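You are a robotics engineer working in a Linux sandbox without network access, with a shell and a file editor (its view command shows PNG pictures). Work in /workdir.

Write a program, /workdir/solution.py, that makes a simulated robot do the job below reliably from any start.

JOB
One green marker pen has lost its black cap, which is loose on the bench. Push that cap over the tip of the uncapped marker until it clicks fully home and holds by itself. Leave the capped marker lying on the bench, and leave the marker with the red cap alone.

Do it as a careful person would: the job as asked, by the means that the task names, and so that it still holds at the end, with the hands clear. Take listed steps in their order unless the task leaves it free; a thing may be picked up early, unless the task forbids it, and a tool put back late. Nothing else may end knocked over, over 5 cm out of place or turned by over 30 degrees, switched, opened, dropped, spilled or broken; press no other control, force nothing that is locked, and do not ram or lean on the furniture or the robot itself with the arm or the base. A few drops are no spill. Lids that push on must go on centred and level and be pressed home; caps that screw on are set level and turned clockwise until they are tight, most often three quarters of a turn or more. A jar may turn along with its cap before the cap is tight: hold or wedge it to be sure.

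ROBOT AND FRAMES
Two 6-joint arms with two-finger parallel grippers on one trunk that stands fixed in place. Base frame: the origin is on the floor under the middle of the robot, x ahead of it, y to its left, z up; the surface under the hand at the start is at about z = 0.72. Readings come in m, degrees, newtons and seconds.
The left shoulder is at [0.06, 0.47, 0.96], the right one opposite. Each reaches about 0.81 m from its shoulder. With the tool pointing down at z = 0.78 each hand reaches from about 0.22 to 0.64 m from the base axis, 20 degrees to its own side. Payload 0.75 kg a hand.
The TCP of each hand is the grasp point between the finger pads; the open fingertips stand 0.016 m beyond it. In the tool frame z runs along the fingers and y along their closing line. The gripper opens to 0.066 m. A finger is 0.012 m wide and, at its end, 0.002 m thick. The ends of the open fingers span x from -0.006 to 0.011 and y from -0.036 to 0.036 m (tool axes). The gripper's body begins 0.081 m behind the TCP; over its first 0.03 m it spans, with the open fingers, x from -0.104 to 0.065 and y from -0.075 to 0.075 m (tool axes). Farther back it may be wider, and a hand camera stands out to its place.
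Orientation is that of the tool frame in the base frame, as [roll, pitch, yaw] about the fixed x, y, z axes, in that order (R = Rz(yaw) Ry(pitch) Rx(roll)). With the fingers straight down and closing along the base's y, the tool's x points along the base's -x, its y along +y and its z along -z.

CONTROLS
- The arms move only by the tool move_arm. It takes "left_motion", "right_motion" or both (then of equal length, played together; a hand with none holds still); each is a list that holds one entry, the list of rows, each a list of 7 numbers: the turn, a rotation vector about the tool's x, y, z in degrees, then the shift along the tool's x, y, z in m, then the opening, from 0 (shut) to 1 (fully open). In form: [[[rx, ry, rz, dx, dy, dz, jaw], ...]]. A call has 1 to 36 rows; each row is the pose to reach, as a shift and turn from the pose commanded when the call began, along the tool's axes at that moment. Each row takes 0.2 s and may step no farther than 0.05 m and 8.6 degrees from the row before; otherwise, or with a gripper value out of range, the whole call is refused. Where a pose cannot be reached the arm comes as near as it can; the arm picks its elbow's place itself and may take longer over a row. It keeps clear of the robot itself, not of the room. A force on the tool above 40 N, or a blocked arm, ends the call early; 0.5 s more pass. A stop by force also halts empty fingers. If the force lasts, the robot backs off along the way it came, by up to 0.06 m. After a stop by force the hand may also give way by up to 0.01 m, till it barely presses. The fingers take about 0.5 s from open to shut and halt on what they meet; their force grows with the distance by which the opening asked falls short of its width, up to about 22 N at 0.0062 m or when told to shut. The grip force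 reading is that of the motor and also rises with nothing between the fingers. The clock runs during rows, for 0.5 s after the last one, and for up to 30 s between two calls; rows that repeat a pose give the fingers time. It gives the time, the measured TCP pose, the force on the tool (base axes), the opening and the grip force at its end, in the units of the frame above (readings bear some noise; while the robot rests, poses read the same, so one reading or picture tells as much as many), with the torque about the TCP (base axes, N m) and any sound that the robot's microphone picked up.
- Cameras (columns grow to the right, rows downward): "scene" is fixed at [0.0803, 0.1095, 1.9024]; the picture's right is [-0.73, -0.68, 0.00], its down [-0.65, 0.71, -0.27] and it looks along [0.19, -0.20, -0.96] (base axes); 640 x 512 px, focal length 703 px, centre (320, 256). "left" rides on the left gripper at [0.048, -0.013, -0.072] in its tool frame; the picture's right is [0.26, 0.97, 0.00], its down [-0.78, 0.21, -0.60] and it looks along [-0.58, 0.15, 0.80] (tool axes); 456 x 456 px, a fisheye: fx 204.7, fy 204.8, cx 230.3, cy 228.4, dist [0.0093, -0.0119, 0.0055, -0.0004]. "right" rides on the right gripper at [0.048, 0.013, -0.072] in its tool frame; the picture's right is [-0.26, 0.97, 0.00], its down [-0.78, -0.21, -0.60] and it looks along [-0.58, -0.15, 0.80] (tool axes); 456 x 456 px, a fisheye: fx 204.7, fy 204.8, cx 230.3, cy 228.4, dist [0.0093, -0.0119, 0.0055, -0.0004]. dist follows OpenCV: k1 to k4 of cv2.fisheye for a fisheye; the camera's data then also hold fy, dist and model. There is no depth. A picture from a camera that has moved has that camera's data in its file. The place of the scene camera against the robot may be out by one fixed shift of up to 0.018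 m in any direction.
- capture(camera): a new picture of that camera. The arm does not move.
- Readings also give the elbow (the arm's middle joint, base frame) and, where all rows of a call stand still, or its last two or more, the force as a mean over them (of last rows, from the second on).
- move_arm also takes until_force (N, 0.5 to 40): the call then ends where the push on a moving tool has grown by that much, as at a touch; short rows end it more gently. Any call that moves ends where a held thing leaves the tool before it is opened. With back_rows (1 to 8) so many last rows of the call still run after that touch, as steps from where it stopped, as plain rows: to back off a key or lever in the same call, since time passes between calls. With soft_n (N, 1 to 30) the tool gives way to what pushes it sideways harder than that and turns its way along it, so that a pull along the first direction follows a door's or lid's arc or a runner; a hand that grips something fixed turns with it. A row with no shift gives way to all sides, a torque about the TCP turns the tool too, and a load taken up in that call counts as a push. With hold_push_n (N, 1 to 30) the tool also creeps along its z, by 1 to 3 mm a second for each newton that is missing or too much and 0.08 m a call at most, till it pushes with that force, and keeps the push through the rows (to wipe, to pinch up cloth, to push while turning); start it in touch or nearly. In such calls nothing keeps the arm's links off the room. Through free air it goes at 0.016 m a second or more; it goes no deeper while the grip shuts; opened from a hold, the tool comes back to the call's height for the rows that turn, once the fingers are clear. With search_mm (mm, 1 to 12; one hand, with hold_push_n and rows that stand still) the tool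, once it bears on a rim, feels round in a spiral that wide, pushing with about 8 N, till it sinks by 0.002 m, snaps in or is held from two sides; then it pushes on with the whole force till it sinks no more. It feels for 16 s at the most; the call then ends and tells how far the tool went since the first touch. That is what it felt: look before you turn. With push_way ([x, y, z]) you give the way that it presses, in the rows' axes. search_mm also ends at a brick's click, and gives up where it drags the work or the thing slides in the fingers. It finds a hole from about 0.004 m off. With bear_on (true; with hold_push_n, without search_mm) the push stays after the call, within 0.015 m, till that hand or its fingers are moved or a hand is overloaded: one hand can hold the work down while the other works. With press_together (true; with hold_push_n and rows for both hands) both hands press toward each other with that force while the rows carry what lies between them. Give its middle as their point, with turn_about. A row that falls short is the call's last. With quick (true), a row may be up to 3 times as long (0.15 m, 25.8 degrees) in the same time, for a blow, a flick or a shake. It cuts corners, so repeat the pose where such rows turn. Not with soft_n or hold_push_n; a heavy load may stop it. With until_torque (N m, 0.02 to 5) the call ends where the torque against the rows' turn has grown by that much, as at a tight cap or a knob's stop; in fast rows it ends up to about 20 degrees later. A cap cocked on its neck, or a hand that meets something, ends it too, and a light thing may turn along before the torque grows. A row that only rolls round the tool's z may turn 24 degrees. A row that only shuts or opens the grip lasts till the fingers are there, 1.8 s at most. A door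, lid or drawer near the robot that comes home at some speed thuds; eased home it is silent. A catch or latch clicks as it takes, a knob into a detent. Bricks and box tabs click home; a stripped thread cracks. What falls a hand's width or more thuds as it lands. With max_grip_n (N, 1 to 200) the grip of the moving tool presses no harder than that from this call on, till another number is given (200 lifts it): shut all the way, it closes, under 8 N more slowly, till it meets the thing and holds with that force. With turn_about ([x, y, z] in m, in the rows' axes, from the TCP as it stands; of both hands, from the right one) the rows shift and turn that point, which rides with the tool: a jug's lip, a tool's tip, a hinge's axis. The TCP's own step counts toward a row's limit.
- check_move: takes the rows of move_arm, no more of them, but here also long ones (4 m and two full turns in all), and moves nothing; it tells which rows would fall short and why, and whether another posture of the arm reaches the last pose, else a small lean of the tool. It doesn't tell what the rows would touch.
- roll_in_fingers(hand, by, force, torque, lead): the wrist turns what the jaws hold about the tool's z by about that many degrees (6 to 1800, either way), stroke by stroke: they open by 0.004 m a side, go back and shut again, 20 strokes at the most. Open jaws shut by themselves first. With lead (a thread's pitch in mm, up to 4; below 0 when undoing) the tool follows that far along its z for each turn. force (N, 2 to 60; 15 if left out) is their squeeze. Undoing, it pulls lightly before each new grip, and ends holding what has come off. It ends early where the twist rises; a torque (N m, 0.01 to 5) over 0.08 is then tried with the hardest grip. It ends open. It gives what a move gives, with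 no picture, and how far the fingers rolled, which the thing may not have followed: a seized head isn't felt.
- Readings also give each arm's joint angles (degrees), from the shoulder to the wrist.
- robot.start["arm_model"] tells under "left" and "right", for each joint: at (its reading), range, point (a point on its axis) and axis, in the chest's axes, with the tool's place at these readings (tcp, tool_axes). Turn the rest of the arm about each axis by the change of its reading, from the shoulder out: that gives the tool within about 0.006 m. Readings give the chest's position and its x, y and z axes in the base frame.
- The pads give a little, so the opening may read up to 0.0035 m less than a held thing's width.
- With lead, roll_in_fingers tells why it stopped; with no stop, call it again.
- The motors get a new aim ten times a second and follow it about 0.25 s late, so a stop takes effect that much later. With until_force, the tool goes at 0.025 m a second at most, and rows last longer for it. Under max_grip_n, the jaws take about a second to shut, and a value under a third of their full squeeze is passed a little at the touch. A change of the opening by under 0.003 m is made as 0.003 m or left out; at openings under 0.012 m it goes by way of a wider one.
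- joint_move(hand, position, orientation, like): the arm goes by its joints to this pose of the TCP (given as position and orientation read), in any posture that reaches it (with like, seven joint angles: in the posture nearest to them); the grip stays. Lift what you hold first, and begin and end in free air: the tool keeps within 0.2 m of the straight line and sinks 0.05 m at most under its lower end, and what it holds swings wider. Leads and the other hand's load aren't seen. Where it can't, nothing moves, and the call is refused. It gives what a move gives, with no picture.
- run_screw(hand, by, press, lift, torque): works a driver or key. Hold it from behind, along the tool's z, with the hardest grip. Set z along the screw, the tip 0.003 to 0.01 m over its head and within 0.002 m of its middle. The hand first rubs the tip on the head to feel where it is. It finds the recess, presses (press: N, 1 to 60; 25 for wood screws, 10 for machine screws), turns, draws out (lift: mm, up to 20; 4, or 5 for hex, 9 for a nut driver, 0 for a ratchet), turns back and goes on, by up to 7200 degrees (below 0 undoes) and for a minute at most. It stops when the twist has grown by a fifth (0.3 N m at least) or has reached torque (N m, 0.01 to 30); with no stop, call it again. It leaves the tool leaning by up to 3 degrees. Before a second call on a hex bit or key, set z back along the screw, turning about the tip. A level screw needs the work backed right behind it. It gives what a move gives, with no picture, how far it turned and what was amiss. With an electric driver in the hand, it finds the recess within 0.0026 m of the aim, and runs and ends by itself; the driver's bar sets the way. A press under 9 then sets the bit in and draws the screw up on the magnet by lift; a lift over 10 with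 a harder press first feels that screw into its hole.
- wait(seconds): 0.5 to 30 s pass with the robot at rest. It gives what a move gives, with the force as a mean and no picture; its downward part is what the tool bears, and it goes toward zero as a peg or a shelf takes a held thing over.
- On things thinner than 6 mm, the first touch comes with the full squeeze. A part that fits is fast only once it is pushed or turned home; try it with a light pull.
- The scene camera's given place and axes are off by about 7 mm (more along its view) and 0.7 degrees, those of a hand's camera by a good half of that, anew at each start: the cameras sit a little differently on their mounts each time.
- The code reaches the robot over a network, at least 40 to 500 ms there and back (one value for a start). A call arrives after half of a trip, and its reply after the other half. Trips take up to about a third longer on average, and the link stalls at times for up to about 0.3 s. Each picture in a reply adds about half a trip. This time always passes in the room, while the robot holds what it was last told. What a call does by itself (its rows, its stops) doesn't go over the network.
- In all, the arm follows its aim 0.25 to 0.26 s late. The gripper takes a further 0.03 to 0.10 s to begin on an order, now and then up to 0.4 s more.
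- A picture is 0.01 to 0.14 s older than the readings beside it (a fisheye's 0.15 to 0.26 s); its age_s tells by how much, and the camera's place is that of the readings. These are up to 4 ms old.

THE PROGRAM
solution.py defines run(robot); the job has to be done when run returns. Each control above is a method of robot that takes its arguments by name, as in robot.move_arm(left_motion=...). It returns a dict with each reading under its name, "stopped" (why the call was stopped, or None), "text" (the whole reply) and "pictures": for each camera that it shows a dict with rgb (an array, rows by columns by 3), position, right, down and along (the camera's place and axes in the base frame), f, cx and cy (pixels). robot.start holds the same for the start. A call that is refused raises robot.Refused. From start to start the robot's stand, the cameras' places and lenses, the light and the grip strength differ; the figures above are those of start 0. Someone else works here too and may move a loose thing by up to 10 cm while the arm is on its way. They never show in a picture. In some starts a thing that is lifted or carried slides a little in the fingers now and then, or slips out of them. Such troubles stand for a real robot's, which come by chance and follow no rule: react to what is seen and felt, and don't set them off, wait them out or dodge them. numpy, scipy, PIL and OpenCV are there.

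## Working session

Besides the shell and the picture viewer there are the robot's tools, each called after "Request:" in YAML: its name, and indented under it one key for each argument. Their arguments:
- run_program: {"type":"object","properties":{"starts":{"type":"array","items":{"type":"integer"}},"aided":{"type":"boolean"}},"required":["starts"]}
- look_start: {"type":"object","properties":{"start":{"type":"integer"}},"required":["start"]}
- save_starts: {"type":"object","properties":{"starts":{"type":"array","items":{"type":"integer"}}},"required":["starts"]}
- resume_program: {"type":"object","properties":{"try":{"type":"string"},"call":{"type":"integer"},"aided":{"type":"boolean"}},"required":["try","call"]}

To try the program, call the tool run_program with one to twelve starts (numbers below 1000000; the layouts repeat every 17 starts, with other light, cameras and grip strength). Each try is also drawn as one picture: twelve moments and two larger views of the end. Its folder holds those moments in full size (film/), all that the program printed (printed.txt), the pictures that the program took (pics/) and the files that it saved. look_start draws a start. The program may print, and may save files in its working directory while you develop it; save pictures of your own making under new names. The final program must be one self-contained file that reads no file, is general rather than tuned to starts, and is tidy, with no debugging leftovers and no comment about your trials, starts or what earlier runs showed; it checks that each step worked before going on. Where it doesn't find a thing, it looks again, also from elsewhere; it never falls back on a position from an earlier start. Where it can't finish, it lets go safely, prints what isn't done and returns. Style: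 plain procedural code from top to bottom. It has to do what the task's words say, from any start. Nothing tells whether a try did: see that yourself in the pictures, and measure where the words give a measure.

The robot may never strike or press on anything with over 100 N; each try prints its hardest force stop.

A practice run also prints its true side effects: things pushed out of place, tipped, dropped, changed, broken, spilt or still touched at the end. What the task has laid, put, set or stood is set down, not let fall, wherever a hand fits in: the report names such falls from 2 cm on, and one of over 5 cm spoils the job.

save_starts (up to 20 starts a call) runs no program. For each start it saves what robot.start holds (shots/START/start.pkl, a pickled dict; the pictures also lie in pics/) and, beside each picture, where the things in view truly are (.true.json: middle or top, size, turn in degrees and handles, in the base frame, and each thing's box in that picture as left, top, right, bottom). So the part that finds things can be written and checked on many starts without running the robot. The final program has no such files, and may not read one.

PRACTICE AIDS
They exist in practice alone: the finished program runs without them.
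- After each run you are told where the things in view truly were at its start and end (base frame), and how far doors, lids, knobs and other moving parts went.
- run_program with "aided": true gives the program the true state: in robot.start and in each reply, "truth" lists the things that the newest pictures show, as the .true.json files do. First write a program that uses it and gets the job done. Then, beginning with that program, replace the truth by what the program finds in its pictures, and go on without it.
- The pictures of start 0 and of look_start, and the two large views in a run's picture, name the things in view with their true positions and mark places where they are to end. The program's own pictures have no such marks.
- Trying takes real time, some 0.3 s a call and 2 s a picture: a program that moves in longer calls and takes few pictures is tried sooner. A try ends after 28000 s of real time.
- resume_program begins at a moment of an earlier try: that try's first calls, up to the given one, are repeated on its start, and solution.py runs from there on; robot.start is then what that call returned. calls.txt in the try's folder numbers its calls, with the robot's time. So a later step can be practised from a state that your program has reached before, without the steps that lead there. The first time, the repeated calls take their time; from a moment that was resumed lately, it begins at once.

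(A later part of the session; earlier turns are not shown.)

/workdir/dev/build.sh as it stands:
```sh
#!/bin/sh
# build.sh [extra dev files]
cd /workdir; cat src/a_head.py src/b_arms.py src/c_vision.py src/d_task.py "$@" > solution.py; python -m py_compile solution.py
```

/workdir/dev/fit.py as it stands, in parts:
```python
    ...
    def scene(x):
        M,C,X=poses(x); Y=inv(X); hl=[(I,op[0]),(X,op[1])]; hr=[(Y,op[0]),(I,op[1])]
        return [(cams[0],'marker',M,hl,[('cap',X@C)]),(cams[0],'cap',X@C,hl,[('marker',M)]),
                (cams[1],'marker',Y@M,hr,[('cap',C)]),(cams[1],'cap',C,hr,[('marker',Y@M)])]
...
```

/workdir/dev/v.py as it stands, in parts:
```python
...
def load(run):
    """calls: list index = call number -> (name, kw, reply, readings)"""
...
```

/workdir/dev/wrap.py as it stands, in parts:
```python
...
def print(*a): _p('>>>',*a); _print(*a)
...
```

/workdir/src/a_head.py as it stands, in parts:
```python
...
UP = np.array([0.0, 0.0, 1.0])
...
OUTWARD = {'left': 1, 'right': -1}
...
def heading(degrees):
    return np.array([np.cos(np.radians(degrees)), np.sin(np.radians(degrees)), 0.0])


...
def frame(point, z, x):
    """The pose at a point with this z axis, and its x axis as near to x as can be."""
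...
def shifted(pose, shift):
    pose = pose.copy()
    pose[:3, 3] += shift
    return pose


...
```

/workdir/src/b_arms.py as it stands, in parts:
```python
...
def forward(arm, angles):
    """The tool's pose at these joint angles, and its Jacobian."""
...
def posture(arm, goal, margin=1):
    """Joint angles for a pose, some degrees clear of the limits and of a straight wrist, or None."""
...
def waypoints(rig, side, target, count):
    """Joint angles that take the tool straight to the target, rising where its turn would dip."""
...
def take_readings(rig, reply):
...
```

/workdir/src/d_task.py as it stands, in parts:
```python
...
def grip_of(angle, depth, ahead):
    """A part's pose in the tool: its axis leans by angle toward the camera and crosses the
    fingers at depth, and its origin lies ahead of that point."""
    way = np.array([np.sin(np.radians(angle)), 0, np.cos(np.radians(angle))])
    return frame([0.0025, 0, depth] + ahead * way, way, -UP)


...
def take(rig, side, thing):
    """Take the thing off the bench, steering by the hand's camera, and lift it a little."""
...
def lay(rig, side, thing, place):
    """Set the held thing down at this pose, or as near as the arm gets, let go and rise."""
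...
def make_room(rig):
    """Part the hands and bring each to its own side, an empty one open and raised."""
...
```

```bash
cd /workdir && cat > dev/mkinject.py <<'EOF'
"""mkinject.py start:scenario ... -> dev/inject.py (practice only: mimics slips and moved things)"""
import sys,pickle
plan={}
for a in sys.argv[1:]:
    n,sc=a.split(':'); st=pickle.load(open(f'/workdir/shots/{n}/start.pkl','rb')); plan[round(st['left_position'][0],3),round(st['right_position'][1],3)]=sc
open('/workdir/dev/inject.py','w').write('''
# ---- dev fault injection
import inspect as _in
_PLAN=%r
_SC={'cappark':('park','right',1,0.6,'right'),'caplift':('park','right',1,0.1,'right'),'capline':('line_up','right',1,0.5,'right'),
 'capnear':('bring_cap','right',2,0.9,'right'),'capon':('bring_cap','right',-1,0.5,'right'),
 'mcarry':('line_up','left',1,0.5,'left'),'mlift':('line_up','left',1,0.15,'left'),'mend':('line_up','left',1,0.95,'left'),'mnear':('bring_cap','right',2,0.9,'left'),
 'mon':('bring_cap','right',-1,0.5,'left'),
 'ccarry':('lay','left',1,0.5,'left'),'cstart':('lay','left',1,0.1,'left')}
def _scen(rig):
    st=rig['robot'].start; key=min(_PLAN,key=lambda q:abs(q[0]-st['left_position'][0])+abs(q[1]-st['right_position'][1]))
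    return _PLAN[key].split(',')
_CNT=[0]; _reach=reach
def reach(rig,side,goal,*a,**k):
    name=_scen(rig)[0]
    if name in _SC:
        fn,sd,nth,share,hand=_SC[name]
        fr=_in.stack()[1]
        if fr.function==fn and side==sd and _CNT[0]<99:
            _CNT[0]+=1
            if _CNT[0]==nth or (nth<0 and fr.frame.f_locals.get('gap')==0.007):
                _CNT[0]=100
                path=waypoints(rig,side,posture(rig[side],goal),40)
                _reach(rig,side,forward(rig[side],path[int(share*39)])[0],tries=1)
                rows=[[0]*6+[0.5]]*4+[[0]*7]*4
                take_readings(rig,rig['robot'].move_arm(**{hand+'_motion':[rows]}))
                print('INJECTED',name,rig[hand]['opening'])
    return _reach(rig,side,goal,*a,**k)
_DONE=set(); _hover=hover; _find=find; _cap_marker=cap_marker; _plan_grip=plan_grip
def find(rig,side,thing):
    name,*v=_scen(rig); out=_find(rig,side,thing)
    if name=='far' and side not in _DONE:
        _DONE.add(side); print('INJECTED far',thing); return shifted(out,[float(v[0]),float(v[1])*OUTWARD[side],0])
    return out
def hover(rig,side,thing):
    name,*v=_scen(rig); out=_hover(rig,side,thing)
    if name=='late' and side not in _DONE:
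        _DONE.add(side); print('INJECTED late',thing); return shifted(out[0],[float(v[0]),float(v[1])*OUTWARD[side],0]),out[1],out[2]
    return out
def cap_marker(rig):
    global plan_grip
    name,*v=_scen(rig)
    if name in ('mput','cput') and not _DONE:
        _DONE.add(1); x,y,h,ang=map(float,v)
        if name=='mput':
            plan_grip=lambda *a:(grip_of(ang,0.009,0.032),UP)
            try: take(rig,'left','marker')
            finally: plan_grip=_plan_grip
            lay(rig,'left','marker',frame(np.array([x,y,rig['left']['taken'][2,3]])+0.03*heading(h),heading(h),UP)); rig['left']['home']=None
        else:
            take(rig,'right','cap'); t=rig['right']['taken']
            lay(rig,'right','cap',frame([x,y,t[2,3]],-UP,heading(h))); rig['right']['home']=None
        make_room(rig); print('INJECTED',name,v)
    _cap_marker(rig)
'''%plan)
EOF
python - <<'EOF'
import json,glob
for n in range(17):
    t=json.load(open(glob.glob(f'/workdir/shots/{n}/pics/*scene.true.json')[0]))
    t=t['things'] if isinstance(t,dict) else t
    print(n,[(o['name'],o.get('centre')) for o in t if 'marker' in o['name']] if n else [(o['name'],o.get('centre'),o.get('size')) for o in t])
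EOF
```

```text
0 [('black-ink marker pen', [0.359, 0.061, 0.73], [0.02, 0.02, 0.123]), ('marker cap', [0.35, -0.18, 0.744], [0.021, 0.021, 0.048]), ('red-ink marker pen', [0.535, -0.352, 0.73], [0.02, 0.02, 0.123]), ('contents card', [0.56, -0.25, 0.72], [0.12, 0.075, 0.001]), ('marker cap', [0.587, -0.363, 0.731], [0.021, 0.021, 0.048]), ('ink pad', [0.525, -0.11, 0.726], [0.11, 0.07, 0.012]), ('rubber stamp', [0.515, 0.0, 0.759], [0.062, 0.032, 0.078]), ('contents card', [0.505, 0.13, 0.72], [0.12, 0.075, 0.001]), ('ink pad lid', [0.597, -0.11, 0.732], None), ('polythene sleeve', [0.56, -0.5, 0.72], None), ('postal scale tare button', [0.696, -0.178, 0.739], None), ('second bench drawer', [0.416, -0.37, 0.589], None), ('label roll', [0.63, 0.2, 0.771], [0.072, 0.072, 0.102]), ('first bench drawer', [0.416, 0.067, 0.589], None), ('print button', [0.738, 0.075, 0.808], None), ('printer switch', [0.74, 0.168, 0.809], None)]
1 [('black-ink marker pen', [0.359, 0.161, 0.73]), ('marker cap', [0.35, -0.08, 0.744]), ('red-ink marker pen', [0.535, -0.252, 0.73]), ('marker cap', [0.587, -0.263, 0.731])]
2 [('black-ink marker pen', [0.359, 0.111, 0.73]), ('marker cap', [0.35, -0.13, 0.744]), ('red-ink marker pen', [0.535, -0.302, 0.73]), ('marker cap', [0.587, -0.313, 0.731])]
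3 [('black-ink marker pen', [0.359, 0.061, 0.73]), ('marker cap', [0.35, -0.18, 0.744]), ('red-ink marker pen', [0.535, -0.352, 0.73]), ('marker cap', [0.587, -0.363, 0.731])]
4 [('black-ink marker pen', [0.359, 0.161, 0.73]), ('marker cap', [0.35, -0.08, 0.744]), ('red-ink marker pen', [0.535, -0.252, 0.73]), ('marker cap', [0.587, -0.263, 0.731])]
5 [('black-ink marker pen', [0.359, 0.111, 0.73]), ('marker cap', [0.35, -0.13, 0.744]), ('red-ink marker pen', [0.535, -0.302, 0.73]), ('marker cap', [0.587, -0.313, 0.731])]
6 [('black-ink marker pen', [0.359, 0.061, 0.73]), ('marker cap', [0.35, -0.18, 0.744]), ('red-ink marker pen', [0.535, -0.352, 0.73]), ('marker cap', [0.587, -0.363, 0.731])]
7 [('black-ink marker pen', [0.359, 0.161, 0.73]), ('marker cap', [0.35, -0.08, 0.744]), ('red-ink marker pen', [0.535, -0.252, 0.73]), ('marker cap', [0.587, -0.263, 0.731])]
8 [('black-ink marker pen', [0.359, 0.111, 0.73]), ('marker cap', [0.35, -0.13, 0.744]), ('red-ink marker pen', [0.535, -0.302, 0.73]), ('marker cap', [0.587, -0.313, 0.731])]
9 [('black-ink marker pen', [0.359, 0.061, 0.73]), ('marker cap', [0.35, -0.18, 0.744]), ('red-ink marker pen', [0.535, -0.352, 0.73]), ('marker cap', [0.587, -0.363, 0.731])]
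10 [('black-ink marker pen', [0.359, 0.161, 0.73]), ('marker cap', [0.35, -0.08, 0.744]), ('red-ink marker pen', [0.535, -0.252, 0.73]), ('marker cap', [0.587, -0.263, 0.731])]
11 [('black-ink marker pen', [0.359, 0.111, 0.73]), ('marker cap', [0.35, -0.13, 0.744]), ('red-ink marker pen', [0.535, -0.302, 0.73]), ('marker cap', [0.587, -0.313, 0.731])]
12 [('black-ink marker pen', [0.359, 0.111, 0.73]), ('marker cap', [0.35, -0.13, 0.744]), ('red-ink marker pen', [0.535, -0.302, 0.73]), ('marker cap', [0.587, -0.313, 0.731])]
13 [('black-ink marker pen', [0.359, 0.111, 0.73]), ('marker cap', [0.35, -0.13, 0.744]), ('red-ink marker pen', [0.535, -0.302, 0.73]), ('marker cap', [0.587, -0.313, 0.731])]
14 [('black-ink marker pen', [0.359, 0.111, 0.73]), ('marker cap', [0.35, -0.13, 0.744]), ('red-ink marker pen', [0.535, -0.302, 0.73]), ('marker cap', [0.587, -0.313, 0.731])]
15 [('black-ink marker pen', [0.359, 0.111, 0.73]), ('marker cap', [0.35, -0.13, 0.744]), ('red-ink marker pen', [0.535, -0.302, 0.73]), ('marker cap', [0.587, -0.313, 0.731])]
16 [('black-ink marker pen', [0.359, 0.111, 0.73]), ('marker cap', [0.35, -0.13, 0.744]), ('red-ink marker pen', [0.535, -0.302, 0.73]), ('marker cap', [0.587, -0.313, 0.731])]
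```

View /workdir/start0/pics/000_scene.png

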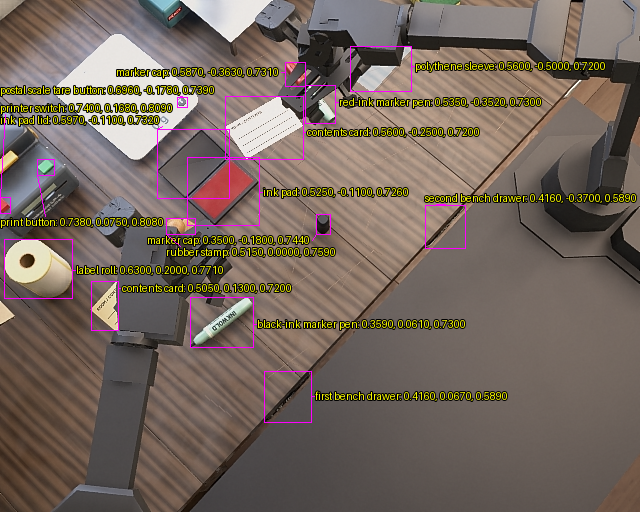

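```bash
cd /workdir && python dev/mkinject.py 0:mput,0.36,-0.03,80,-110 3:mput,0.42,0.02,80,-110 6:cput,0.43,-0.14,-90 1:cput,0.35,0.01,-90 2:capline 4:far,0.06,0.08 5:late,0.02,0.02 7:late,-0.05,0.06 8:capline 9:cappark 10:capnear 11:mon && dev/build.sh dev/wrap.py dev/inject.py && echo built
```

```text
built
```

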